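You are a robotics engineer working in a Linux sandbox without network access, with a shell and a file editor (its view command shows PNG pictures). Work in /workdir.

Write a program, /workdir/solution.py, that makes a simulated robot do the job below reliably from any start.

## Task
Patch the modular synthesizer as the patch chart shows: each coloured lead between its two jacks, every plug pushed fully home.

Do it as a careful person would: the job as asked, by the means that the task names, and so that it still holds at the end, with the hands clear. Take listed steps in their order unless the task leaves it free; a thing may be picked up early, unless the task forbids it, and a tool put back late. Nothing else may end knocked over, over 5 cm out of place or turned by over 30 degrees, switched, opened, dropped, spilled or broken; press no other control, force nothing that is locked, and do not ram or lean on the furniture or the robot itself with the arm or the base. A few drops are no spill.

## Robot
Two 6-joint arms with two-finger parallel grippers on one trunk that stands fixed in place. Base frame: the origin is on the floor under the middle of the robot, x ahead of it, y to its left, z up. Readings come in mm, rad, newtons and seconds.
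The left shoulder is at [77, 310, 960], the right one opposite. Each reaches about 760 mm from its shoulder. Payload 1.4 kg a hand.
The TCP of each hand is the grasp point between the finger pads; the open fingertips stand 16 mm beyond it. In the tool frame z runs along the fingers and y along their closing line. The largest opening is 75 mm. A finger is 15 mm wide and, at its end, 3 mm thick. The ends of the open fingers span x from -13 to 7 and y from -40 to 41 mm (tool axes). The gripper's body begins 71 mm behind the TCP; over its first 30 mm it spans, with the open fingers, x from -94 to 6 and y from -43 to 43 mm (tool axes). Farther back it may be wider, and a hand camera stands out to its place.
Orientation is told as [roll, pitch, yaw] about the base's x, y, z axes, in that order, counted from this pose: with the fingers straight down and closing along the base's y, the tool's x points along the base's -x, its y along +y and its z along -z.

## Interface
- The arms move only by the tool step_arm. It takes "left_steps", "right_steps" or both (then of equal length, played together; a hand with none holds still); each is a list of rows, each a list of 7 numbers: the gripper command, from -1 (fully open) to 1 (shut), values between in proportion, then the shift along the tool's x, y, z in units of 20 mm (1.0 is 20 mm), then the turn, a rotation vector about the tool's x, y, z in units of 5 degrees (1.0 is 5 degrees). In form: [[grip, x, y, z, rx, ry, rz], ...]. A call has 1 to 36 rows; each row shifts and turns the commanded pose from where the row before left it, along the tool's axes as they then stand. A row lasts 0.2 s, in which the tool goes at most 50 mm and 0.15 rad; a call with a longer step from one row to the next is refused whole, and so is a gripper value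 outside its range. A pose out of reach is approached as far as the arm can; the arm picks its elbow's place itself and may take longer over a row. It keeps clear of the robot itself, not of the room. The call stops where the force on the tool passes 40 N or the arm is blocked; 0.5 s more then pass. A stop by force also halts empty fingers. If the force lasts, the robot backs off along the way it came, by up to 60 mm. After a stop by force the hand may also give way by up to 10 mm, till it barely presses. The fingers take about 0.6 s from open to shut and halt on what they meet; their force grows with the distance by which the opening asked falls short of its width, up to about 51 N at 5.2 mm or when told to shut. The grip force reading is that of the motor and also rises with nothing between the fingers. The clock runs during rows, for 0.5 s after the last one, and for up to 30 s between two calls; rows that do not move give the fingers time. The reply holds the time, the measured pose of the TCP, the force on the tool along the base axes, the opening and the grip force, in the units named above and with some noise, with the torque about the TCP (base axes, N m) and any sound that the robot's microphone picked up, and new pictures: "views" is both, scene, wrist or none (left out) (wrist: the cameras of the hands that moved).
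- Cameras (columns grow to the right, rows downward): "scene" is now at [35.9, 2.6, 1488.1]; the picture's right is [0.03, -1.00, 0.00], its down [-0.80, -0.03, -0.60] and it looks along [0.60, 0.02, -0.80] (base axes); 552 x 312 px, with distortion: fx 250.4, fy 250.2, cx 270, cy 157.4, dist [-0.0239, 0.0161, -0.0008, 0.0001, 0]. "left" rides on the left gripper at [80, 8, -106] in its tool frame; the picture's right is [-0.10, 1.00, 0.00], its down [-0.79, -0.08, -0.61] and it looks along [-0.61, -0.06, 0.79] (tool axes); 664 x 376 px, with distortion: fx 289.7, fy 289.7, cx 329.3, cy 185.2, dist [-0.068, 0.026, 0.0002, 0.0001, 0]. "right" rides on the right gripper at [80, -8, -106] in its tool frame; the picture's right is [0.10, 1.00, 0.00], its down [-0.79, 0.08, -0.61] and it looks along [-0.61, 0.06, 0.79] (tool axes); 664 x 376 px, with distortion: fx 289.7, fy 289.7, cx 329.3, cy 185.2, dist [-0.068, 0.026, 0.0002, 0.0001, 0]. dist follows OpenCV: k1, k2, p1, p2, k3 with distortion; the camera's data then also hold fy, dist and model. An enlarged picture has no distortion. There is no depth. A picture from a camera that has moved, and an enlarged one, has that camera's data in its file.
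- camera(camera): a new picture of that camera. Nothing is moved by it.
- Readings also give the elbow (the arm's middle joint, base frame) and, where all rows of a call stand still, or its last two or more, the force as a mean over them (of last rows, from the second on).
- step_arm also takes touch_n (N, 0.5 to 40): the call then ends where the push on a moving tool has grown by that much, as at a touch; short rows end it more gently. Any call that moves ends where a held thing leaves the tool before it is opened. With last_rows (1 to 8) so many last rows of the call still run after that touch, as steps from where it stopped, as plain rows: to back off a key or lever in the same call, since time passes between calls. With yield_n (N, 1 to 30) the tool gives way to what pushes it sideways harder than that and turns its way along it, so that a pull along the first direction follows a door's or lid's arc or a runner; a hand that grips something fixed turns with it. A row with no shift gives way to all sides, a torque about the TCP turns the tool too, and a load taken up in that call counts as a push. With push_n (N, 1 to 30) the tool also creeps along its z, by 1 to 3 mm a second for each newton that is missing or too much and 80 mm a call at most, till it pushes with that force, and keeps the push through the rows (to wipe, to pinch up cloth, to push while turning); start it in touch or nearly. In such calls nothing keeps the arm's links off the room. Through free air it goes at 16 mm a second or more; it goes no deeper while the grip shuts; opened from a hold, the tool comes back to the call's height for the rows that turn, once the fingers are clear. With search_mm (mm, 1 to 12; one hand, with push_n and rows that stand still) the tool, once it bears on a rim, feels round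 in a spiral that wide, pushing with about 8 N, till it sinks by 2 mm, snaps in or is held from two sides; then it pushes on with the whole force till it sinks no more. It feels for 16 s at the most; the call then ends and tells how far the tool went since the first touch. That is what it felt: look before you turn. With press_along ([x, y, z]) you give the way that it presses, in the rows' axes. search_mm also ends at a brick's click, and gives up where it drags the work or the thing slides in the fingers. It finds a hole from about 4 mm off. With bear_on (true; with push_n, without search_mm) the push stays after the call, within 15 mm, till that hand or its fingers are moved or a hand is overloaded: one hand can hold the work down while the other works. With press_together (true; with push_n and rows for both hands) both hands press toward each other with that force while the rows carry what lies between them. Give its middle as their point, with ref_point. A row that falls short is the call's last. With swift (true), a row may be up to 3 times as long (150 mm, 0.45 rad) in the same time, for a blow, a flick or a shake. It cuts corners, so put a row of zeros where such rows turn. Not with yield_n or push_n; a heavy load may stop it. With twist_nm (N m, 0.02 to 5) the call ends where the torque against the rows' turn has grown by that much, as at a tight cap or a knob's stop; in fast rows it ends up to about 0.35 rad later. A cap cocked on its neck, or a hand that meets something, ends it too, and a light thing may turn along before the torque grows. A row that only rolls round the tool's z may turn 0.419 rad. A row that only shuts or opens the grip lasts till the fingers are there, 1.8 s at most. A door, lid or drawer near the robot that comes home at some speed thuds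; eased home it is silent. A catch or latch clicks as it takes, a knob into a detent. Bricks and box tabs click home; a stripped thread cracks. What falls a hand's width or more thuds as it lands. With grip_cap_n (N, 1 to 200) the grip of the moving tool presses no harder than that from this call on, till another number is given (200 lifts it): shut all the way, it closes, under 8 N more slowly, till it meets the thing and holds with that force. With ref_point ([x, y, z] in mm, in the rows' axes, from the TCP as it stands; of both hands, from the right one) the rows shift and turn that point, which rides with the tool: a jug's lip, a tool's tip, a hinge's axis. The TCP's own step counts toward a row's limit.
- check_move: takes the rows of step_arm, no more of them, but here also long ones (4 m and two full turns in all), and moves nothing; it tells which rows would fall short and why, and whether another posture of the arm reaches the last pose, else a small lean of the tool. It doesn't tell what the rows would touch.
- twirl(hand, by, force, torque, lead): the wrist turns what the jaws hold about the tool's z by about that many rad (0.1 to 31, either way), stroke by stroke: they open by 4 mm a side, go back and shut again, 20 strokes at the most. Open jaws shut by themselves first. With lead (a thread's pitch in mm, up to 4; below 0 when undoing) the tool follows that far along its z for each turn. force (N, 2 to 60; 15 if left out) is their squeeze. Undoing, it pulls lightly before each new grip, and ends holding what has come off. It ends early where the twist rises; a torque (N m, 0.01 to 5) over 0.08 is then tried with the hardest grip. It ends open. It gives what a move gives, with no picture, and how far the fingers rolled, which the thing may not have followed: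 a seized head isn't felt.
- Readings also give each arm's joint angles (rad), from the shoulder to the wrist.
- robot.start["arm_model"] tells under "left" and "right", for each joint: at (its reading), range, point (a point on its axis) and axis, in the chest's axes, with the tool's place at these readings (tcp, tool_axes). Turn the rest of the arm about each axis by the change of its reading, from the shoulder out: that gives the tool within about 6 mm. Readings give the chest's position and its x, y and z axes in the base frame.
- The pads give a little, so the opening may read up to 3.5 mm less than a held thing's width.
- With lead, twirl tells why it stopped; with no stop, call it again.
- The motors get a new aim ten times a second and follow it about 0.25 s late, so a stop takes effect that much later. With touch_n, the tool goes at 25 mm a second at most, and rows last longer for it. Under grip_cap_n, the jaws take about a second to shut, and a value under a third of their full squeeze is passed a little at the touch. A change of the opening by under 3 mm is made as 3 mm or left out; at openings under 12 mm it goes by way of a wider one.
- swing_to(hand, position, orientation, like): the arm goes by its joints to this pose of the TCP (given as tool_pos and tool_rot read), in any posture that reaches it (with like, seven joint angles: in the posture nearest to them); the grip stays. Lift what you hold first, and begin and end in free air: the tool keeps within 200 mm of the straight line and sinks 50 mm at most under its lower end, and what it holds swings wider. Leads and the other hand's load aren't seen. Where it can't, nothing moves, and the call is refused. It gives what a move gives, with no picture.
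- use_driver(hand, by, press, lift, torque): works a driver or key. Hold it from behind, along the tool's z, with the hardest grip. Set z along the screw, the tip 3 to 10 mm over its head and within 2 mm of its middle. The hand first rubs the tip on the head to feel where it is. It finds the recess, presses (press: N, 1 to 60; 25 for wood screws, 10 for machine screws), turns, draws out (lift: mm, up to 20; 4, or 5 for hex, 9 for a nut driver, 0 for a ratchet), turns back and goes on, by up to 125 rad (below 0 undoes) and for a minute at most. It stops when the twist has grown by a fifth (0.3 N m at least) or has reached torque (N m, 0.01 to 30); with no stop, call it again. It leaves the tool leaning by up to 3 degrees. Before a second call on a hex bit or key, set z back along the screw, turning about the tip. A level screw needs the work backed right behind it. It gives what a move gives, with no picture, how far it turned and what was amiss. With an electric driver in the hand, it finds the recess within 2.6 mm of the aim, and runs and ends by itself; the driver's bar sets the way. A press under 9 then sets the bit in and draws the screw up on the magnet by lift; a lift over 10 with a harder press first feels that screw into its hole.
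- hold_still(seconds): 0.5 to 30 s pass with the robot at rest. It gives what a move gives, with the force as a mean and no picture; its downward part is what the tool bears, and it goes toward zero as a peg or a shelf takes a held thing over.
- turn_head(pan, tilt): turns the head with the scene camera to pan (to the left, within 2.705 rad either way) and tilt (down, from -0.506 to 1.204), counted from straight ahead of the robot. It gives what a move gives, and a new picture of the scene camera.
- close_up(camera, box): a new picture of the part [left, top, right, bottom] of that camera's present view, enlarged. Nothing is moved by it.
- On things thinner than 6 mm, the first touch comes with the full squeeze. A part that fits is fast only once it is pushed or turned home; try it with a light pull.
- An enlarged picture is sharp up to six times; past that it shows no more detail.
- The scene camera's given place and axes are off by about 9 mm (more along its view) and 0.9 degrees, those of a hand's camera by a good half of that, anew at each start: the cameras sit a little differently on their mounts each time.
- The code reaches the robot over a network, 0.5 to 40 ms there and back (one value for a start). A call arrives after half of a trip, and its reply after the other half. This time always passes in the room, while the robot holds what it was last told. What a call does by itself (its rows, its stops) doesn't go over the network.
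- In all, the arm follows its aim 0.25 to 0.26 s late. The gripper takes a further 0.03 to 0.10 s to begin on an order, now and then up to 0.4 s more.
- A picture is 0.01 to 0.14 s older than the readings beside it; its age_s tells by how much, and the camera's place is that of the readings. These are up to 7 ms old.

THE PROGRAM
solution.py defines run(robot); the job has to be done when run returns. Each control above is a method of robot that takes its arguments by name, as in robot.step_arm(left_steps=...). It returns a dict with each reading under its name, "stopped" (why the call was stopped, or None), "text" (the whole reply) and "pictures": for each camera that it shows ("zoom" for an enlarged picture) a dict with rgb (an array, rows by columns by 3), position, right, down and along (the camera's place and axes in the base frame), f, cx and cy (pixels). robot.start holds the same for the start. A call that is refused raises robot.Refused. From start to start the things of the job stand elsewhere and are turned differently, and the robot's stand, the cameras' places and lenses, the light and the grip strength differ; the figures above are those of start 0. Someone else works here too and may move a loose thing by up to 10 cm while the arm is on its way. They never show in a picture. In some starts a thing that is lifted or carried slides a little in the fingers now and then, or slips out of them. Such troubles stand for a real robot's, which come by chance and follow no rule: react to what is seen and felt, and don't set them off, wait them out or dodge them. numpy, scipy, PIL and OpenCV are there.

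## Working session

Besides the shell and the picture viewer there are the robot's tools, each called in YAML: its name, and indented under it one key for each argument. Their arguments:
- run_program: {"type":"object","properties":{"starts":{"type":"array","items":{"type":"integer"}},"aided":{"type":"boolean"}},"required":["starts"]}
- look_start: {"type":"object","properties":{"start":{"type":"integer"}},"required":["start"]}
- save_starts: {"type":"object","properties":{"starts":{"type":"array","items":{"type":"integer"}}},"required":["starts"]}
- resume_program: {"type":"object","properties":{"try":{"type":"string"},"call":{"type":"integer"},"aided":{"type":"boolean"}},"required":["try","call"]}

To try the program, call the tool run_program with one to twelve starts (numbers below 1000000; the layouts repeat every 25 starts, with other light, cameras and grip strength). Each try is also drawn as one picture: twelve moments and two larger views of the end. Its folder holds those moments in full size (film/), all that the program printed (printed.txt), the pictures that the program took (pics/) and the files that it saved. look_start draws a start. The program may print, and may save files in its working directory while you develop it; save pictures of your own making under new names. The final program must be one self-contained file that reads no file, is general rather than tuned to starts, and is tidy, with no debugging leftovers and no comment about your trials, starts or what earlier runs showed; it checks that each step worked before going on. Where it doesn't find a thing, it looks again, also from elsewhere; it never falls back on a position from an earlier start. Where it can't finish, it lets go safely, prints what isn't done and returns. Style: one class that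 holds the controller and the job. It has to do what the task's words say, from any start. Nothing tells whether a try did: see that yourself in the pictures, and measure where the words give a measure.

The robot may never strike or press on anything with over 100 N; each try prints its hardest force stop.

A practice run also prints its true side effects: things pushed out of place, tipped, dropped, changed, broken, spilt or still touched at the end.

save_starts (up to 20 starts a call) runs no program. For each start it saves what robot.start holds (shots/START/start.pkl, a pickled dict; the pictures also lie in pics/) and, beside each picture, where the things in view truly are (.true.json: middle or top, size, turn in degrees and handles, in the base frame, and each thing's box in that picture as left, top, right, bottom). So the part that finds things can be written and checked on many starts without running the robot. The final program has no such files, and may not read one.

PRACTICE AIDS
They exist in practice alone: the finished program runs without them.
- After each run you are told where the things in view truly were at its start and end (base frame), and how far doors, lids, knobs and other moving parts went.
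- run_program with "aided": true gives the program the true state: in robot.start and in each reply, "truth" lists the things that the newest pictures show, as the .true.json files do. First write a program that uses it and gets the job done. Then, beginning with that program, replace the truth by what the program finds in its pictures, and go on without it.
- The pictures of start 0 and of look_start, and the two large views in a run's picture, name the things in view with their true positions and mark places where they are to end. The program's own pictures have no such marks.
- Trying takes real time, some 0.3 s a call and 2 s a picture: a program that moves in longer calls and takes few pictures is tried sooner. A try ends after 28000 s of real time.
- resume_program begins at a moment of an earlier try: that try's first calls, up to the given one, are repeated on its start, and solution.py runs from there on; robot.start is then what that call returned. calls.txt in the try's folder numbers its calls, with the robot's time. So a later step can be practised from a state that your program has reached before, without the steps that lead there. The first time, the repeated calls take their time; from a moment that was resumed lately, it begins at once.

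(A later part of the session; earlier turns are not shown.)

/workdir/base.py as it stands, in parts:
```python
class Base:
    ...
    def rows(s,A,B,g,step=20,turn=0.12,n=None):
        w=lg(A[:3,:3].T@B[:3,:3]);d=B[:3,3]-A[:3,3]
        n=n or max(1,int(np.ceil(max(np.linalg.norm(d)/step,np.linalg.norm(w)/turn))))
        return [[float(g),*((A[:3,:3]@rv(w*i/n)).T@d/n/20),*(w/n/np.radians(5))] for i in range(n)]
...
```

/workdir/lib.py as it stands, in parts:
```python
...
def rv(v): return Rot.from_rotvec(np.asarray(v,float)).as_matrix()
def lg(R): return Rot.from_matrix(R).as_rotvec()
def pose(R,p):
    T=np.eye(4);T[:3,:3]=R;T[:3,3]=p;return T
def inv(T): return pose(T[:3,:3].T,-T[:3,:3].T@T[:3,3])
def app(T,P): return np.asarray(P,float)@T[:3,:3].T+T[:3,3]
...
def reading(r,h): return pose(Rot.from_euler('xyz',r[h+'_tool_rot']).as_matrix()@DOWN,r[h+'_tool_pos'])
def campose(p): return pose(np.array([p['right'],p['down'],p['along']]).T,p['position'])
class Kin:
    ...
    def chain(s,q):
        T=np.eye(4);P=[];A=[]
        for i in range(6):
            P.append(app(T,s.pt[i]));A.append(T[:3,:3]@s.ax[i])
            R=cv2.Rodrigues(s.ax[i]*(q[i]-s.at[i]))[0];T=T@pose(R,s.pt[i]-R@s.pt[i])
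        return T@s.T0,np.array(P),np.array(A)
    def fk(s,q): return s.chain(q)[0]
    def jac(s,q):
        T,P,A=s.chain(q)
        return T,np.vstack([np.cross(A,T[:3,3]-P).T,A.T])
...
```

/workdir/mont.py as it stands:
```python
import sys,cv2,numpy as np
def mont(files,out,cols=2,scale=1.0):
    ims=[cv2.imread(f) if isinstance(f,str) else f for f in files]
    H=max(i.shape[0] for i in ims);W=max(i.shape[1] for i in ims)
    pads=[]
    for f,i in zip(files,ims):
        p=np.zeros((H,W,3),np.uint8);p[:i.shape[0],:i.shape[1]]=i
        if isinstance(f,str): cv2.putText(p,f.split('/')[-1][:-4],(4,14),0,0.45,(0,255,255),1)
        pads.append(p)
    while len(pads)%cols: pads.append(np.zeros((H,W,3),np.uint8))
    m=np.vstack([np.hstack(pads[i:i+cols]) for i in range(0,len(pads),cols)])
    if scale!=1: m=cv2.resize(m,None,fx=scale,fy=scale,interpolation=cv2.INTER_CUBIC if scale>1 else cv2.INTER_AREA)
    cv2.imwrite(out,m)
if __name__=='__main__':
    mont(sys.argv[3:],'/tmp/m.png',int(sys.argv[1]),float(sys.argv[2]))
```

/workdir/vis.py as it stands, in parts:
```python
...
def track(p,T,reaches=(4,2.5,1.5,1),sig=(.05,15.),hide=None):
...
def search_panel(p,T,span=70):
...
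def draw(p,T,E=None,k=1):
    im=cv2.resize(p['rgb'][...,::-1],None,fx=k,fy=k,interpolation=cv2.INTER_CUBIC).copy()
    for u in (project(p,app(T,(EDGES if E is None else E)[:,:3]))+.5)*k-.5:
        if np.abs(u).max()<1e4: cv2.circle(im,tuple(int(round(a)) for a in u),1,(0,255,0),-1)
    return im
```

```bash
cd /workdir; cat > t2.py <<'EOF'
exec(open('lib.py').read());exec(open('vis.py').read())
from mont import mont
np.set_printoptions(precision=2,suppress=True,linewidth=200)
S=pose(np.eye(3),[450,-20,749]);ims=[];data={}
for st in (0,3,8):
  L=pickle.load(open(f'runs/006_start{st}/log.pkl','rb'))
  for h in ('right','left'):
    last=None;rows=[]
    for e in L['log']:
      p=e['r'].get('pictures',{}).get(h)
      if p is None: continue
      C=campose(p)
      if last is None: s,T=search_panel(p,inv(C)@S)
      else: s,T=0,inv(C@last)@S
      T,g,n,r=track(p,T,reaches=(10,6,4,2.5,1.5,1));D=inv(C)@S@inv(T)
      if g>.6*n and n>100:
          last=D;rows.append((np.array(e['state'][h+'_joint angles'])[[0,1,3,4,5,6]],reading(e['state'],h),C,S@inv(T)))
      print(st,h,e['n'],round(s,2),g,n,round(r,2),np.degrees(lg(D[:3,:3])),D[:3,3])
      if st==3 and h=='right': ims.append(draw(p,T))
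    data[st,h]=(L['start'],rows)
pickle.dump(data,open('/tmp/cal.pkl','wb'))
mont(ims,'/tmp/m.png',4,.75)
EOF
python3 t2.py
```

```text
0 right 3 0.71 278 293 0.16 [-3.12  2.66  1.31] [ 12.57 -11.21  -6.68]
0 right 5 0 257 293 0.22 [-3.66  2.22  0.56] [ 11.3  -10.08  -7.03]
0 right 7 0 138 293 0.34 [-13.24   1.57   0.35] [ 14.56 -43.56  -3.06]
0 right 9 0 207 272 0.22 [-2.35  2.49  1.73] [14.33 -9.34 -7.44]
0 right 11 0 155 195 0.25 [-1.92  2.6   2.06] [15.17 -8.84 -9.58]
0 right 13 0 84 293 0.37 [2.42 3.61 2.24] [ 8.87 14.41 -6.45]
0 right 15 0 51 258 0.37 [-3.23  3.81  4.32] [  7.09 -16.25 -10.35]
0 right 17 0 5 27 0.24 [-1.6   2.37  2.27] [ 12.97 -11.6   -8.47]
0 right 19 0 0 0 9 [-1.92  2.6   2.06] [15.17 -8.75 -9.61]
0 right 21 0 38 102 0.15 [-2.27 -2.19 -4.14] [34.43 -2.16  2.06]
0 right 23 0 69 293 0.32 [-3.12 -0.16 -2.18] [ 34.33 -16.02  22.1 ]
0 right 25 0 117 293 0.33 [10.57  1.66  0.78] [11.04 40.93 -3.42]
0 right 27 0 280 293 0.15 [-1.61  3.49  2.18] [  8.81 -12.92  -9.3 ]
0 right 29 0 103 293 0.33 [-6.55  2.53  2.91] [ 10.17 -31.26  -4.39]
0 right 31 0 280 293 0.17 [-3.07  2.64  1.32] [ 12.58 -10.92  -6.33]
0 left 35 0.73 270 293 0.14 [-1.71  1.41 -0.65] [-7.29 -6.58 -5.67]
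0 left 37 0 226 254 0.17 [-1.56  1.52 -0.53] [-7.4  -5.27 -7.36]
0 left 39 0 233 291 0.22 [-1.58  1.58 -0.71] [-6.04 -5.25 -6.28]
0 left 41 0 226 293 0.22 [-1.75  1.44 -0.81] [-6.59 -6.42 -5.45]
0 left 43 0 228 275 0.22 [-1.69  1.3  -0.87] [-6.97 -6.96 -5.57]
0 left 45 0 265 293 0.22 [-0.93  1.99  0.2 ] [-9.44 -4.46 -5.64]
0 left 47 0 252 285 0.28 [-0.71  1.98  0.43] [-10.37  -4.53  -4.11]
0 left 49 0 18 25 0.11 [-0.8   1.73 -0.25] [-8.87 -5.71 -4.53]
0 left 51 0 0 0 9 [-0.71  1.98  0.43] [-10.46  -4.64  -4.1 ]
0 left 53 0 59 102 0.3 [ 0.18 -0.24 -0.26] [-2.69 -1.28 -0.13]
0 left 55 0 184 293 0.3 [0.42 1.56 0.4 ] [-8.23 -2.67 -2.76]
0 left 57 0 269 291 0.25 [-1.88  1.62 -0.5 ] [-7.23 -7.72 -3.61]
0 left 59 0 247 264 0.17 [-1.88  0.98 -1.28] [-5.45 -7.37 -3.97]
0 left 61 0 233 262 0.18 [-1.58  1.51 -0.51] [-7.26 -5.6  -7.31]
0 left 63 0 278 293 0.16 [-1.75  1.53 -0.74] [-6.96 -6.77 -4.99]
3 right 3 0.68 268 293 0.16 [ 2.26  1.61 -7.4 ] [-24.83  -1.36  15.68]
3 right 5 0 210 280 0.2 [ 3.12  2.23 -6.9 ] [-20.93  -2.7   12.76]
3 right 7 0 208 293 0.24 [ 2.39  1.71 -7.45] [-24.67  -2.44  15.11]
3 right 9 0 202 278 0.29 [ 1.95  1.64 -8.11] [-27.07  -2.4   18.01]
3 right 11 0 154 221 0.28 [ 1.04  1.62 -8.7 ] [-28.74  -6.26  20.75]
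3 right 13 0 68 293 0.32 [ 4.53 -0.37 -6.62] [-22.59   8.53   2.57]
3 right 15 0 78 257 0.27 [ 4.19  4.7  -3.79] [-45.74   5.54  32.9 ]
3 right 17 0 0 0 9 [ 1.04  1.62 -8.7 ] [-28.79  -6.19  20.72]
3 right 19 0 0 0 9 [ 1.04  1.62 -8.7 ] [-28.79  -6.2   20.75]
3 right 21 0 23 102 0.19 [-1.76 13.73 -0.24] [-68.68 -31.91  56.22]
3 right 23 0 47 293 0.32 [ 3.08  3.1  -1.61] [-38.79  -3.25  26.02]
3 right 25 0 59 291 0.34 [ 8.52  0.01 -8.49] [-20.55  22.51  15.55]
3 right 27 0 75 279 0.32 [  4.29  -0.65 -12.82] [-8.78  8.48 26.44]
3 right 29 0 71 271 0.38 [-2.49  2.96 -7.61] [-42.54 -20.92  20.67]
3 right 31 0 264 293 0.19 [ 2.39  1.69 -7.39] [-24.98  -1.15  15.77]
3 left 35 0.8 267 293 0.18 [ 0.29 -0.34  1.47] [ 6.34 -4.7   6.41]
3 left 37 0 222 254 0.21 [ 0.39 -0.73  1.34] [ 4.84 -5.24  4.16]
3 left 39 0 210 291 0.27 [ 0.63 -0.42  1.46] [ 7.26 -3.97  5.22]
3 left 41 0 221 293 0.31 [ 0.17 -0.3   1.75] [ 8.08 -5.62  7.48]
3 left 43 0 208 264 0.28 [ 0.11 -0.41  1.98] [ 8.6  -7.24  8.5 ]
3 left 45 0 258 293 0.22 [ 0.61 -0.67  0.9 ] [ 3.85 -5.58  3.6 ]
3 left 47 0 251 285 0.29 [ 0.34 -0.87  0.69] [ 2.38 -6.54  4.62]
3 left 49 0 19 25 0.15 [ 0.55 -0.97  0.28] [ 5.01 -8.7   5.04]
3 left 51 0 0 0 9 [ 0.34 -0.87  0.69] [ 2.27 -6.64  4.66]
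3 left 53 0 46 102 0.15 [-0.   -1.32 -0.13] [-0.   -6.71  5.64]
3 left 55 0 180 293 0.32 [ 0.06 -1.24  0.09] [ 1.98 -6.45  6.85]
3 left 57 0 267 291 0.24 [ 0.23 -0.27  1.03] [ 4.83 -3.47  6.36]
3 left 59 0 239 262 0.21 [-0.1  -0.26  1.58] [ 5.05 -3.87  8.17]
3 left 61 0 220 253 0.23 [ 0.41 -0.73  1.32] [ 4.72 -5.25  4.36]
3 left 63 0 269 293 0.19 [ 0.29 -0.36  1.46] [ 6.42 -5.11  6.65]
8 right 3 0.79 285 293 0.18 [-3.5  -1.41  1.2 ] [14.26 -7.15  9.99]
8 right 5 0 256 281 0.2 [-3.41 -1.77  0.69] [13.53 -4.64  8.99]
8 right 7 0 220 293 0.23 [-3.4  -1.69  1.2 ] [13.25 -5.77  9.33]
8 right 9 0 200 273 0.25 [-3.38 -1.35  1.59] [14.76 -7.62  8.91]
8 right 11 0 172 205 0.27 [-3.26 -1.26  1.79] [15.76 -8.63  7.26]
8 right 13 0 60 293 0.37 [ 0.94 -2.45  2.68] [21.11  9.17  3.  ]
8 right 15 0 74 240 0.31 [-4.92 -1.16  1.67] [ 17.35 -23.14  21.75]
8 right 17 0 0 0 9 [-3.26 -1.26  1.79] [15.67 -8.63  7.23]
8 right 19 0 0 0 9 [-3.26 -1.26  1.79] [15.72 -8.69  7.26]
8 right 21 0 51 102 0.39 [-0.98 -3.32 -0.77] [28.91 -1.12 25.27]
8 right 23 0 74 293 0.37 [ 0.53 -0.28  3.41] [ 9.7  11.73 19.87]
8 right 25 0 283 293 0.22 [-3.64 -1.67  0.38] [ 12.36 -10.32  13.22]
8 right 27 0 276 284 0.17 [-3.48 -0.36  2.24] [ 11.72 -10.32   9.17]
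8 right 29 0 249 290 0.17 [-3.35 -1.76  0.73] [13.15 -4.65  9.03]
8 right 31 0 283 293 0.17 [-3.55 -1.45  1.22] [14.38 -7.59  9.79]
8 left 35 0.81 278 293 0.2 [-0.59 -0.68  1.68] [ 0.83 -4.65  2.84]
8 left 37 0 230 260 0.21 [-0.55 -0.82  1.67] [ 0.59 -4.15  0.36]
8 left 39 0 226 292 0.25 [-0.25 -0.73  1.65] [ 2.84 -4.1   2.07]
8 left 41 0 216 293 0.22 [-0.92 -0.74  1.81] [ 2.71 -6.6   3.61]
8 left 43 0 201 264 0.25 [-0.83 -0.79  1.93] [ 3.   -8.34  4.21]
8 left 45 0 261 293 0.29 [-0.19 -0.6   1.87] [-0.51 -3.29  1.81]
8 left 47 0 246 285 0.34 [-0.49 -0.73  1.96] [-0.67 -5.46  3.61]
8 left 49 0 19 26 0.1 [-0.23 -0.95  1.59] [ 0.04 -6.    3.14]
8 left 51 0 0 0 9 [-0.49 -0.73  1.96] [-0.69 -5.35  3.58]
8 left 53 0 61 102 0.25 [-0.25 -0.57  1.47] [-3.05 -3.5   4.66]
8 left 55 0 166 293 0.35 [ 0.   -1.06  1.67] [ 0.22 -3.66  5.11]
8 left 57 0 260 291 0.28 [-0.69 -0.6   1.54] [ 0.76 -4.57  3.81]
8 left 59 0 252 266 0.19 [-0.79 -0.86  1.43] [ 1.55 -5.22  3.4 ]
8 left 61 0 228 258 0.26 [-0.45 -0.72  1.65] [ 0.6  -3.56 -0.21]
8 left 63 0 276 293 0.21 [-0.67 -0.63  1.68] [ 0.61 -4.81  2.38]
```

View /tmp/m.png

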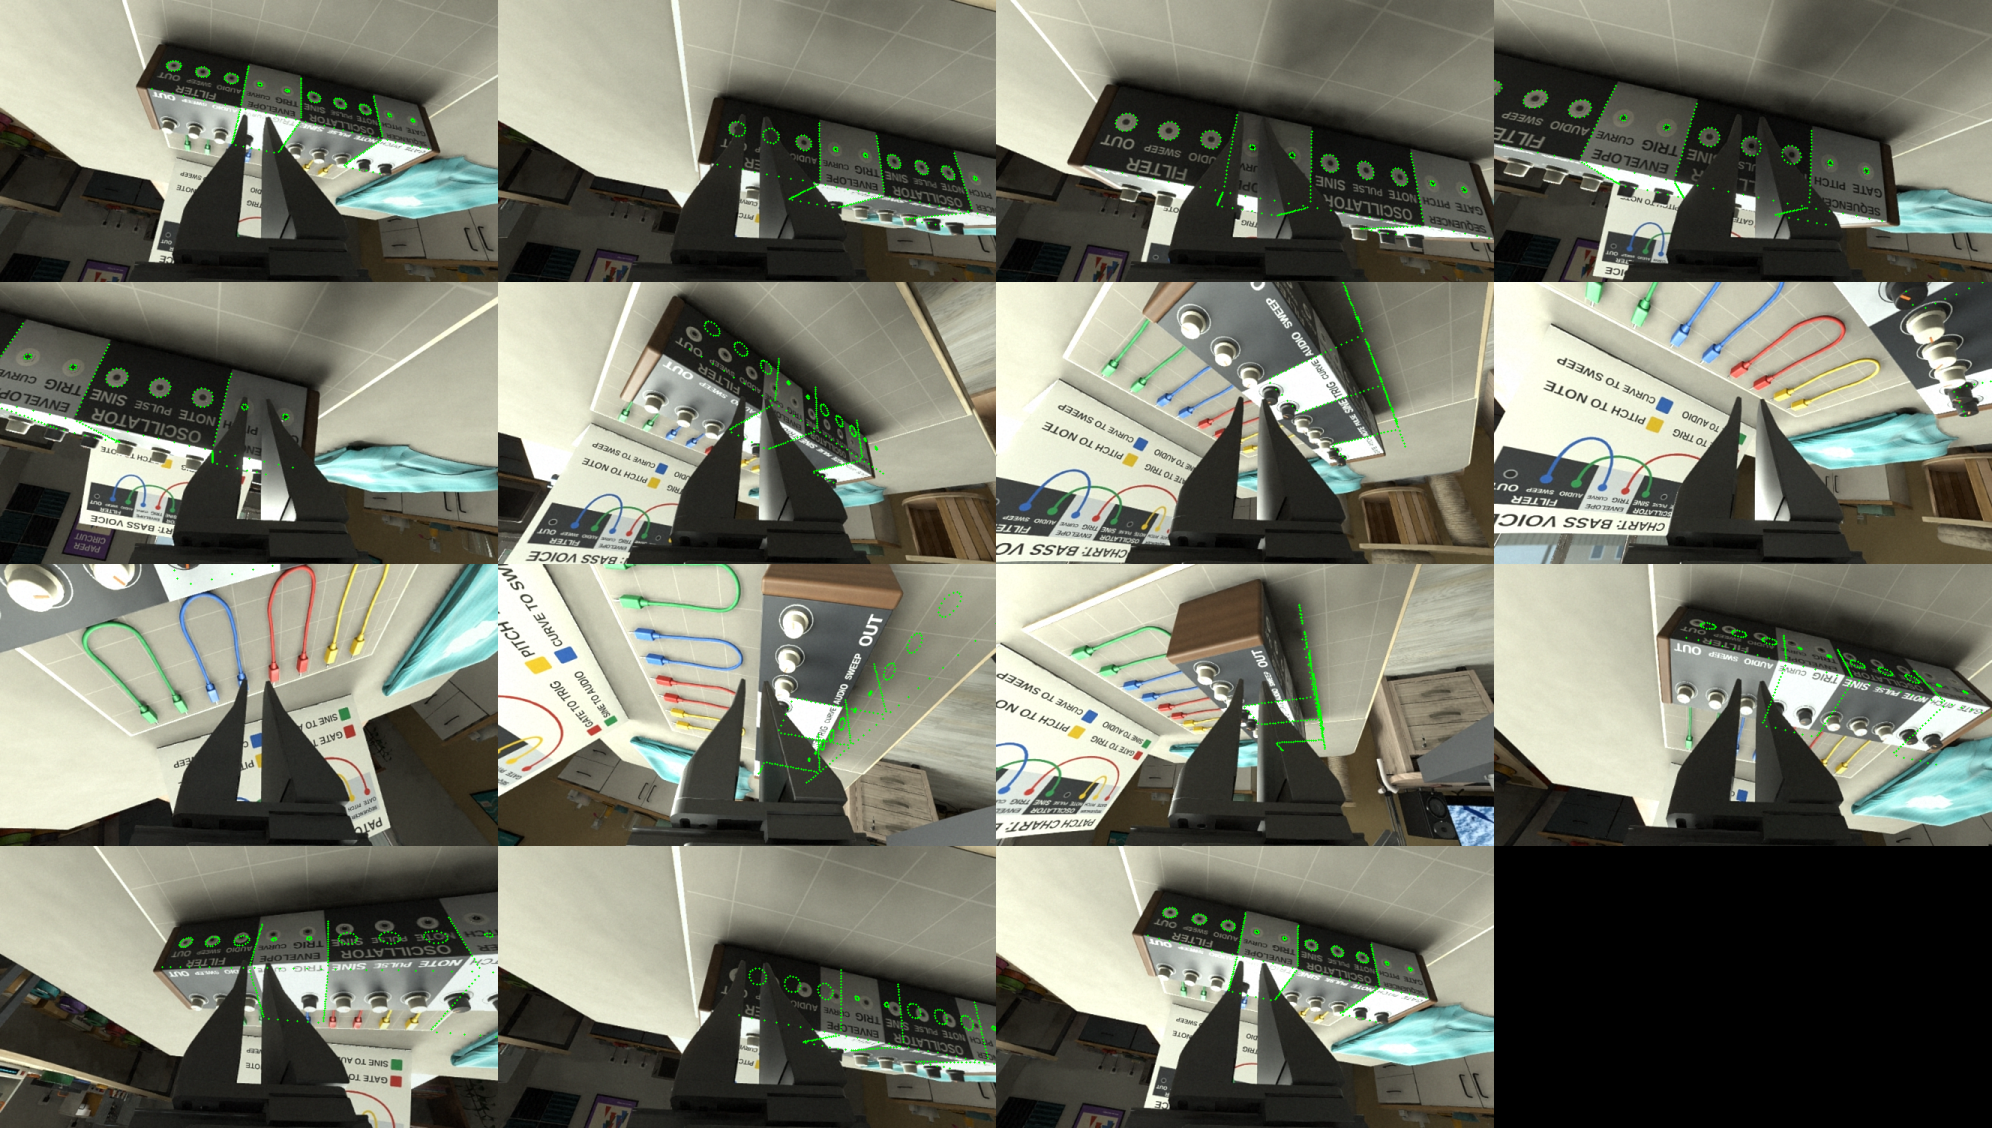

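```bash
cd /workdir; cat > t3.py <<'EOF'
exec(open('lib.py').read());exec(open('vis.py').read())
from mont import mont
np.set_printoptions(precision=1,suppress=True,linewidth=200)
S=pose(np.eye(3),[450,-20,749]);ims=[];data={}
def grav(K,q):
    T,P,A=K.chain(q);pts=[(P[1]+P[2])/2,(P[2]+P[3])/2,P[4],app(T,[-44,0,-90])];m=[1.47,.98,.85,.9];first=[1,2,3,5]
    return np.array([sum(mm*9.81e-3*np.dot(A[j],np.cross(p-P[j],[0,0,-1])) for p,mm,f in zip(pts,m,first) if j<=f) for j in range(6)])
def model(K,x,q,Tr,C):
    F=K.fk(q+x[:6]+x[12:18]*grav(K,q))@inv(K.fk(q))
    return F@C@pose(rv(x[6:9]),x[9:12])
SIG=np.r_[[.02]*3,[.04]*3,[.006]*3,[3]*3,[.003]*3,[.01]*3]
def resid(K,x,row):
    q,Tr,C,Ct=row;M=model(K,x,q,Tr,C);tip=app(inv(C)@Tr,[0,0,16])
    return np.r_[app(Ct,tip)-app(M,tip),lg(Ct[:3,:3]@M[:3,:3].T)]
def fit(K,rows,sig=SIG):
    w=np.r_[[1/.7]*3,[1/.004]*3]
    return least_squares(lambda u:np.r_[np.concatenate([resid(K,u*sig,r)*w for r in rows]),u],np.zeros(18)).x*sig
if __name__=='__main__':
 for st in (0,3,8):
  L=pickle.load(open(f'runs/006_start{st}/log.pkl','rb'))
  for h in ('right','left'):
    rows=[];K=Kin(L['start'],h);x=np.zeros(18);out=[]
    for e in L['log']:
      p=e['r'].get('pictures',{}).get(h)
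      if p is None: continue
      C=campose(p);q=np.array(e['state'][h+'_joint angles'])[[0,1,3,4,5,6]];Tr=reading(e['state'],h)
      T=inv(model(K,x,q,Tr,C))@S
      if len(rows)<2: s,T=search_panel(p,T)
      T,g,n,r=track(p,T,reaches=(5,3,2,1.5,1))
      if g>.6*n and n>100:
          rows.append((q,Tr,C,S@inv(T)));d=resid(K,x,rows[-1]);x=fit(K,rows);out.append(f"{e['n']}:{np.linalg.norm(d[:3]):.1f}/{np.degrees(np.linalg.norm(d[3:])):.1f}")
      else: out.append(f"{e['n']}:-")
    data[st,h]=(L['start'],rows)
    R=np.array([resid(K,x,r) for r in rows])
    print(st,h,' '.join(out));print('   q',np.degrees(x[:6]),'cam',np.degrees(x[6:9]),x[9:12],'flex',np.degrees(x[12:])*10,'rms',R[:,:3].std(0),np.degrees(R[:,3:].std(0)))
 pickle.dump(data,open('/tmp/cal.pkl','wb'))
EOF
python3 t3.py
```

```text
0 right 3:20.8/4.3 5:3.2/0.6 7:4.6/0.5 9:3.1/0.4 11:0.6/0.3 13:1.7/0.9 15:2.4/0.9 17:- 19:- 21:3.2/1.1 23:1.2/0.8 25:5.7/0.8 27:1.8/0.5 29:1.1/0.5 31:1.6/0.2
   q [ 0.9 -4.1  4.  -5.4 -0.2 -0.8] cam [ 0.5  0.  -0.3] [ 8.8 -6.8 -5.2] flex [-0.   1.5 -0.1 -5.5  9.7 -0. ] rms [0.9 1.3 0.8] [0.3 0.3 0.2]
0 left 35:7.0/2.3 37:1.9/0.2 39:3.2/0.3 41:1.5/0.2 43:0.5/0.1 45:1.6/0.6 47:0.6/0.6 49:- 51:- 53:0.7/0.2 55:2.1/0.2 57:1.2/0.5 59:0.6/0.2 61:1.5/0.2 63:0.1/0.1
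   q [ 0.7 -1.8  1.7 -2.   1.4  1.8] cam [-0.2  0.2  0.2] [-2.7 -1.9 -4.1] flex [-0.   0.8  0.3  2.5  0.4 -0. ] rms [0.6 0.6 0.4] [0.1 0.1 0.1]
3 right 3:28.1/7.9 5:7.0/0.7 7:2.8/0.3 9:1.5/0.4 11:2.2/0.6 13:3.7/0.4 15:3.9/0.6 17:- 19:- 21:- 23:- 25:5.3/0.4 27:3.9/0.5 29:3.1/0.4 31:2.2/0.1
   q [-0.9  2.6 -2.4  3.4  1.1 -6.5] cam [-0.4  0.  -0.1] [-2.8 -1.3 13.7] flex [ -0.   -0.6   0.3   7.6 -11.   -0. ] rms [0.9 1.7 1.3] [0.2 0.2 0.1]
3 left 35:10.2/1.5 37:3.2/0.4 39:1.2/0.3 41:1.3/0.3 43:1.2/0.3 45:1.2/0.2 47:2.0/0.3 49:- 51:- 53:- 55:3.9/0.3 57:2.5/0.3 59:1.4/0.0 61:2.0/0.3 63:0.7/0.1
   q [-0.3 -0.1 -0.1 -0.2 -0.1 -1.4] cam [-0.5 -0.   0. ] [ 0.4 -2.4  7.1] flex [-0.   0.3  0.7  6.8 -5.6 -0. ] rms [0.5 0.9 0.8] [0.1 0.1 0.1]
8 right 3:15.1/4.0 5:2.1/0.2 7:2.3/0.2 9:1.4/0.1 11:0.8/0.1 13:5.0/0.5 15:1.8/0.6 17:- 19:- 21:3.5/0.9 23:0.9/0.5 25:3.4/0.7 27:1.0/0.5 29:1.0/0.4 31:1.0/0.1
   q [ 1.4 -3.   2.6 -3.6  2.5  2.4] cam [ 0.  -0.3 -0.3] [ 5.3 -2.1  9.7] flex [-0.   1.4  0.2 -1.7  3.3 -0. ] rms [0.8 0.9 0.6] [0.2 0.2 0.2]
8 left 35:4.3/1.9 37:2.0/0.2 39:2.3/0.3 41:1.6/0.6 43:1.2/0.3 45:2.3/0.4 47:1.5/0.7 49:- 51:- 53:- 55:- 57:2.0/0.4 59:1.2/0.3 61:1.8/0.2 63:0.6/0.1
   q [ 0.  -0.9  1.1 -1.   0.3 -1.6] cam [-0.4  0.1  0.2] [-3.4 -1.2  2.2] flex [-0.   0.8 -0.4  2.1 -5.  -0. ] rms [0.7 0.7 0.5] [0.1 0.2 0.1]
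```

```bash
cd /workdir; cat > t4.py <<'EOF'
exec(open('lib.py').read())
np.set_printoptions(precision=1,suppress=True,linewidth=200)
data=pickle.load(open('/tmp/cal.pkl','rb'))
for (st,h),(start,rows) in data.items():
    K=Kin(start,h)
    Ds=[inv(Tr)@Ct@inv(inv(Tr)@C) for q,Tr,C,Ct in rows]
    if (st,h) in ((0,'right'),(3,'right')):
      for (q,Tr,C,Ct),D in zip(rows,Ds):
        J=K.jac(q)[1];dq=np.linalg.solve(J,np.r_[Tr[:3,:3]@D[:3,3],Tr[:3,:3]@lg(D[:3,:3])])
        print('   ',np.degrees(q).round(),'tool',D[:3,3],np.degrees(lg(D[:3,:3])),'base',Tr[:3,:3]@D[:3,3],np.degrees(Tr[:3,:3]@lg(D[:3,:3])))
    t=np.array([D[:3,3] for D in Ds]);print(st,h,'tool-frame TCP offset',t.mean(0),t.std(0))
    # model: TCP error = base const + tool const ; rotation = joint offsets + tool const
    A=np.vstack([np.hstack([r[1][:3,:3].T,np.eye(3)]) for r in rows]);x=np.linalg.solve(A.T@A+np.eye(6)*.03,A.T@t.ravel());print('   base+tool',x,(A@x-t.ravel()).reshape(-1,3).std(0))
    w=np.array([r[1][:3,:3]@lg(D[:3,:3]) for r,D in zip(rows,Ds)]);A=np.vstack([np.hstack([K.jac(r[0])[1][3:],r[1][:3,:3]]) for r in rows])
    x=np.linalg.solve(A.T@A+np.diag([.01]*6+[.4]*3),A.T@w.ravel());print('   rot',np.degrees(x),np.degrees(A@x-w.ravel()).reshape(-1,3).std(0))
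EOF
python3 t4.py
```

```text
    [ 41.  17. 103.  40. 106.  38.] tool [ 9.2 17.9 -3.1] [-3.2 -2.8 -0.6] base [-9.7 17.8 -1. ] [ 2.7 -2.8  1.9]
    [ 29.  13. 129.  12. 104.  26.] tool [ 7.3 15.7 -4.8] [-2.4 -3.4 -0.9] base [-8.6 15.8  0.5] [ 1.7 -3.4  2. ]
    [ 39.  30. 112.  15. 108.  35.] tool [ 7.9 16.5 -4.2] [-2.8 -2.9 -0.4] base [-8.9 16.5 -0.3] [ 2.2 -2.9  1.8]
    [ 49.  43.  88.  28. 112.  45.] tool [ 9.6 19.2 -3.7] [-3.2 -2.  -0.2] base [-10.2  19.2  -1.5] [ 2.7 -2.   1.7]
    [ 56.  55.  65.  39. 118.  51.] tool [11.4 20.2 -5. ] [-3.5 -1.6  0. ] base [-12.3  20.1  -2.3] [ 2.9 -1.6  1.9]
    [ 28.  16. 110.  28.  89.  -1.] tool [ 1.8 14.6 -0.8] [-0.2 -4.2 -2.1] base [-8.9 11.7 -0.1] [ 1.4 -4.   2. ]
    [ 22.  29.  86.  41.  83. -16.] tool [ 1.7 11.8  1.7] [ 1.1 -4.2 -2.7] base [-8.2  8.6 -2.2] [ 1.1 -4.6  2. ]
    [ 20.  33.  83.  41.  82. -58.] tool [-1.2  6.2 -0.3] [ 3.9 -1.7 -2.4] base [-5.8  2.4 -1. ] [ 0.4 -4.6  1.4]
    [ 10.  20. 103.  37.  67. -47.] tool [1.4 7.1 2.6] [ 3.4 -2.6 -4.1] base [-6.2  3.5 -3. ] [-0.2 -5.5  1.9]
    [28. 34. 77. 59. 95. 27.] tool [ 8.3 13.3  2.9] [-2.7 -3.6 -1.4] base [-7.6 13.3 -4.4] [ 2.4 -3.6  1.9]
    [ 38.  32.  86.  53. 108.  61.] tool [14.6 15.5 -2. ] [-4.2 -1.2 -0.4] base [-6.6 20.1 -3. ] [ 3.  -2.7  1.8]
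    [ 29.  14. 128.  11. 104.  26.] tool [ 7.1 16.  -4.6] [-2.4 -3.4 -0.9] base [-8.4 15.9  0.4] [ 1.6 -3.4  2. ]
    [ 40.  17. 103.  39. 106.  37.] tool [ 8.9 17.8 -3. ] [-3.2 -2.8 -0.6] base [-9.4 17.8 -1. ] [ 2.6 -2.8  1.9]
0 right tool-frame TCP offset [ 6.8 14.8 -1.9] [4.4 4.1 2.7]
   base+tool [ 1.7 12.7 -5.3  8.1  4.  -8.3] [1.3 1.7 2.1]
   rot [-0.9 -1.6 -1.6 -1.6 -0.4 -2.7 -0.3  0.7 -0.1] [0.1 0.1 0.1]
0 left tool-frame TCP offset [ 5.3 -3.6 -2.5] [0.8 1.1 1.4]
   base+tool [-2.6 -0.5 -3.4  2.  -2.6 -4.5] [0.4 0.5 1.1]
   rot [-0.1 -0.3 -0.3 -0.3  1.4  1.  -0.  -0.2 -0. ] [0.1 0.1 0.1]
    [ 41.  18. 102.  40. 106.  38.] tool [ -6.2 -21.1  16.4] [ 3.5  1.9 -6.8] base [ 12.5 -21.  -12.4] [-6.   1.9  4.8]
    [ 29.  14. 128.  12. 104.  26.] tool [ -1.1 -16.3  16.1] [ 2.7  2.9 -6.8] base [  8.8 -16.4 -13.4] [-5.7  2.9  4.6]
    [ 39.  29. 113.  13. 108.  35.] tool [ -4.7 -20.9  16.8] [ 3.4  2.1 -7. ] base [ 12.5 -20.8 -12.3] [-6.4  2.   4.3]
    [ 49.  43.  89.  27. 112.  45.] tool [ -7.5 -23.1  18.4] [ 3.8  1.6 -7.4] base [ 15.8 -23.  -12.3] [-7.   1.6  4.5]
    [ 56.  55.  65.  38. 118.  51.] tool [ -8.  -24.7  21.7] [ 4.1  0.7 -7.9] base [ 19.1 -24.5 -13.3] [-7.9  0.6  4.1]
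    [ 28.  16. 111.  28.  89.  -2.] tool [  2.5 -16.7  14.9] [ 1.1  4.  -5.8] base [ 11.8 -12.6 -14.5] [-5.   1.8  4.8]
    [ 22.  29.  86.  40.  82. -16.] tool [  3.6 -13.1  15.6] [-0.2  4.2 -5.2] base [ 11.   -7.9 -15.6] [-4.3  1.9  4.8]
    [27. 35. 76. 60. 94. 27.] tool [ -5.7 -17.6  11.7] [ 3.   2.6 -5.8] base [  7.7 -17.5 -10.6] [-3.9  2.6  5.3]
    [ 38.  32.  86.  53. 108.  62.] tool [-11.6 -16.5  15.4] [ 4.  -0.  -6.9] base [  7.6 -21.9 -10.4] [-5.5  2.6  5.1]
    [ 29.  14. 128.  12. 104.  25.] tool [ -1.  -16.2  16.1] [ 2.7  2.8 -6.8] base [  8.9 -16.2 -13.4] [-5.8  2.9  4.6]
    [ 41.  18. 103.  40. 106.  38.] tool [ -6.1 -21.1  16.5] [ 3.4  2.1 -6.9] base [ 12.6 -21.  -12.4] [-6.   2.   4.8]
3 right tool-frame TCP offset [ -4.2 -18.8  16.3] [4.4 3.4 2.3]
   base+tool [  0.9 -14.6   1.4  -3.5  -4.8  17.6] [2.2 2.8 2.5]
   rot [-0.1  1.5  1.5  1.5  1.5 -5.6 -0.3 -0.5 -0.1] [0.2 0.1 0.1]
3 left tool-frame TCP offset [0.5 4.2 8.4] [1.6 2.5 1.3]
   base+tool [-3.3  4.3 -2.6 -3.9  0.8  7.7] [1.  1.5 1.6]
   rot [-0.2  0.4  0.4  0.4  0.  -1.3  0.1 -0.5  0. ] [0.1 0.1 0.1]
8 right tool-frame TCP offset [-6.1 10.   7.8] [2.2 1.8 2.1]
   base+tool [ 0.7  5.7 -6.3 -7.2  5.1  1.5] [1.3 1.1 1.6]
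   rot [-0.2 -1.  -1.  -1.   2.3  0.8 -0.1  0.2  0. ] [0.1 0.1 0.1]
8 left tool-frame TCP offset [ 1.3 -0.4  4.3] [0.7 1.2 1.6]
   base+tool [-1.7  0.9 -3.8 -1.8 -1.2  1.6] [0.4 1.  1.6]
   rot [-0.4 -0.  -0.  -0.   0.5 -2.1  0.  -0.3  0.1] [0.1 0.2 0.1]
```

```bash
cd /workdir; python3 - <<'EOF'
from lib import *
np.set_printoptions(precision=2,suppress=True,linewidth=200)
for s in range(25):
    d=pickle.load(open(f'shots/{s}/start.pkl','rb'))
    o=[]
    for h in ('left','right'):
        p=d['pictures'][h];C=inv(reading(d,h))@campose(p)
        o.append(f"{np.round(d[h+'_tool_pos'])} cam {C[:3,3].round()} {C[:3,2].round(2)} f{p['f']:.0f}")
    p=d['pictures']['scene']
    print(s,d['chest position'],*o,p['position'].round(),p['f'],d['head pan, tilt'])
L=pickle.load(open('runs/006_start3/log.pkl','rb'))
for h in ('left','right'):
    K=Kin(L['start'],h);E=[]
    for e in L['log']:
        T=K.fk(np.array(e['state'][h+'_joint angles'])[[0,1,3,4,5,6]]);R=reading(e['state'],h);E.append(np.r_[T[:3,3]-R[:3,3],np.degrees(lg(T[:3,:3]@R[:3,:3].T))])
    print(np.mean(E,0),np.std(E,0))
EOF
```

```text
0 [0.1, 0.1, 959.8] [266. 454. 994.] cam [  79.    9. -106.] [-0.61 -0.06  0.79] f290 [ 286. -170.  997.] cam [  79.   -8. -106.] [-0.61  0.06  0.79] f290 [  36.    3. 1488.] 250.4 [0.031, 0.923]
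1 [-0.1, 0.0, 959.8] [266. 456. 996.] cam [  79.    8. -106.] [-0.61 -0.06  0.79] f290 [ 257. -466. 1016.] cam [  79.   -8. -106.] [-0.61  0.06  0.79] f290 [  37.   32. 1498.] 204.4 [0.375, 0.812]
2 [0.2, 0.0, 960.1] [310. 121. 997.] cam [  79.    8. -106.] [-0.61 -0.06  0.79] f290 [ 307. -132.  997.] cam [  80.   -8. -106.] [-0.61  0.06  0.79] f290 [  39.    3. 1492.] 232.9 [0.035, 0.874]
3 [0.0, -0.0, 959.7] [266. 454. 995.] cam [  79.    7. -106.] [-0.61 -0.06  0.79] f290 [ 293. -160.  997.] cam [  80.   -7. -106.] [-0.61  0.06  0.79] f290 [  28.   -7. 1480.] 219.3 [-0.093, 1.026]
4 [0.0, -0.0, 960.0] [279. 437. 997.] cam [  80.    8. -106.] [-0.61 -0.06  0.79] f290 [ 284. -177. 1023.] cam [  79.   -8. -106.] [-0.61  0.06  0.79] f290 [  36.   -2. 1488.] 199.3 [-0.017, 0.922]
5 [0.2, 0.1, 959.9] [ 302.  143. 1023.] cam [  80.    8. -106.] [-0.61 -0.06  0.79] f290 [ 255. -467.  994.] cam [  79.   -8. -106.] [-0.61  0.06  0.79] f290 [  36.   -9. 1489.] 234.5 [-0.106, 0.915]
6 [-0.2, 0.1, 959.9] [348. 244. 997.] cam [  80.    7. -106.] [-0.61 -0.06  0.79] f290 [ 314. -115.  997.] cam [  79.   -8. -106.] [-0.61  0.06  0.79] f290 [  36.   15. 1489.] 230.2 [0.176, 0.908]
7 [-0.0, 0.1, 960.1] [261.  82. 997.] cam [  80.    8. -106.] [-0.61 -0.06  0.79] f290 [ 291. -163.  996.] cam [  79.   -8. -106.] [-0.61  0.06  0.79] f290 [  35.   -4. 1487.] 247.2 [-0.047, 0.935]
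8 [0.1, 0.1, 959.9] [266. 455. 995.] cam [  79.    7. -106.] [-0.61 -0.06  0.79] f290 [ 288. -162.  996.] cam [  80.   -7. -106.] [-0.61  0.06  0.79] f290 [  38.   12. 1492.] 254.3 [0.14, 0.88]
9 [0.2, -0.0, 960.0] [306. 128. 997.] cam [  80.    8. -106.] [-0.61 -0.06  0.79] f290 [ 307. -128.  997.] cam [  79.   -8. -106.] [-0.61  0.06  0.79] f290 [  34.  -11. 1487.] 267.7 [-0.136, 0.935]
10 [0.2, -0.1, 960.1] [ 296.  153. 1029.] cam [  79.    8. -106.] [-0.61 -0.06  0.79] f290 [ 269. -451.  995.] cam [  80.   -8. -106.] [-0.61  0.06  0.79] f290 [  36.   27. 1494.] 234.6 [0.321, 0.859]
11 [-0.0, 0.0, 960.0] [298. 150. 996.] cam [  80.    7. -106.] [-0.61 -0.06  0.79] f290 [ 299. -147.  997.] cam [  80.   -7. -106.] [-0.61  0.06  0.79] f290 [  38.    7. 1491.] 204.0 [0.084, 0.885]
12 [0.1, -0.0, 960.1] [266. 454. 996.] cam [  79.    8. -106.] [-0.61 -0.06  0.79] f290 [ 303. -139.  997.] cam [  80.   -8. -106.] [-0.61  0.06  0.79] f290 [  37.   -3. 1489.] 259.7 [-0.033, 0.911]
13 [0.0, 0.1, 960.1] [295. 158. 996.] cam [  80.    8. -106.] [-0.61 -0.06  0.79] f290 [ 307. -132.  996.] cam [  79.   -8. -106.] [-0.61  0.06  0.79] f290 [  37.    7. 1489.] 236.9 [0.089, 0.908]
14 [0.1, -0.2, 960.0] [267. 454. 995.] cam [  79.    8. -106.] [-0.61 -0.06  0.79] f290 [ 300. -147. 1020.] cam [  80.   -8. -106.] [-0.61  0.06  0.79] f290 [  40.   -8. 1494.] 231.6 [-0.094, 0.853]
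15 [-0.1, 0.1, 960.0] [309. 127. 997.] cam [  79.    7. -106.] [-0.61 -0.06  0.79] f290 [ 304. -137.  996.] cam [  80.   -8. -106.] [-0.61  0.06  0.79] f290 [  40.   30. 1502.] 191.2 [0.337, 0.768]
16 [-0.1, -0.0, 960.0] [308. 127. 997.] cam [  80.    7. -106.] [-0.61 -0.06  0.79] f290 [ 312. -116.  996.] cam [  80.   -7. -106.] [-0.61  0.06  0.79] f290 [  38.   -1. 1490.] 259.1 [-0.016, 0.897]
17 [0.0, -0.0, 959.9] [288. 171. 997.] cam [  80.    7. -106.] [-0.61 -0.06  0.79] f290 [ 270. -451.  993.] cam [  80.   -7. -106.] [-0.61  0.06  0.79] f290 [  33.   26. 1490.] 260.4 [0.312, 0.902]
18 [0.0, 0.0, 960.0] [267. 455. 995.] cam [  80.    9. -106.] [-0.61 -0.06  0.79] f290 [ 310. -122.  997.] cam [  79.   -8. -106.] [-0.61  0.06  0.79] f290 [  36.    4. 1488.] 248.7 [0.045, 0.918]
19 [0.0, 0.0, 960.0] [310. 124. 997.] cam [  80.    8. -106.] [-0.61 -0.06  0.79] f290 [ 286. -173. 1032.] cam [  79.   -8. -106.] [-0.61  0.06  0.79] f290 [  33.    5. 1485.] 200.6 [0.068, 0.962]
20 [0.1, -0.0, 960.2] [279. 437. 995.] cam [  79.    7. -106.] [-0.61 -0.06  0.79] f290 [ 292. -162.  997.] cam [  80.   -8. -106.] [-0.61  0.06  0.79] f290 [  39.   -3. 1492.] 208.0 [-0.037, 0.881]
21 [0.0, -0.1, 959.9] [267.  60. 997.] cam [  80.    8. -106.] [-0.61 -0.06  0.79] f290 [ 317. -235.  997.] cam [  79.   -8. -106.] [-0.61  0.06  0.79] f290 [  36.   -6. 1489.] 215.0 [-0.079, 0.913]
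22 [-0.0, 0.0, 960.0] [ 247.  116. 1028.] cam [  80.    7. -106.] [-0.61 -0.06  0.79] f290 [ 309. -126.  996.] cam [  79.   -7. -106.] [-0.61  0.06  0.79] f290 [  34.  -12. 1486.] 201.0 [-0.15, 0.944]
23 [0.0, -0.1, 960.0] [313. 117. 997.] cam [  79.    8. -106.] [-0.61 -0.06  0.79] f290 [ 307. -129.  997.] cam [  79.   -8. -106.] [-0.61  0.06  0.79] f290 [  42.   13. 1498.] 191.5 [0.145, 0.812]
24 [0.0, 0.1, 959.7] [267. 454. 994.] cam [  80.    7. -106.] [-0.61 -0.06  0.79] f290 [ 306. -130.  996.] cam [  80.   -8. -106.] [-0.61  0.06  0.79] f290 [  32.  -24. 1488.] 267.2 [-0.295, 0.927]
[ 0.12  0.21 -0.25  0.06 -0.01 -0.02] [0.2  0.24 0.23 0.06 0.05 0.05]
[ 0.08  0.06 -0.27  0.01  0.    0.04] [0.27 0.19 0.2  0.04 0.06 0.05]
```

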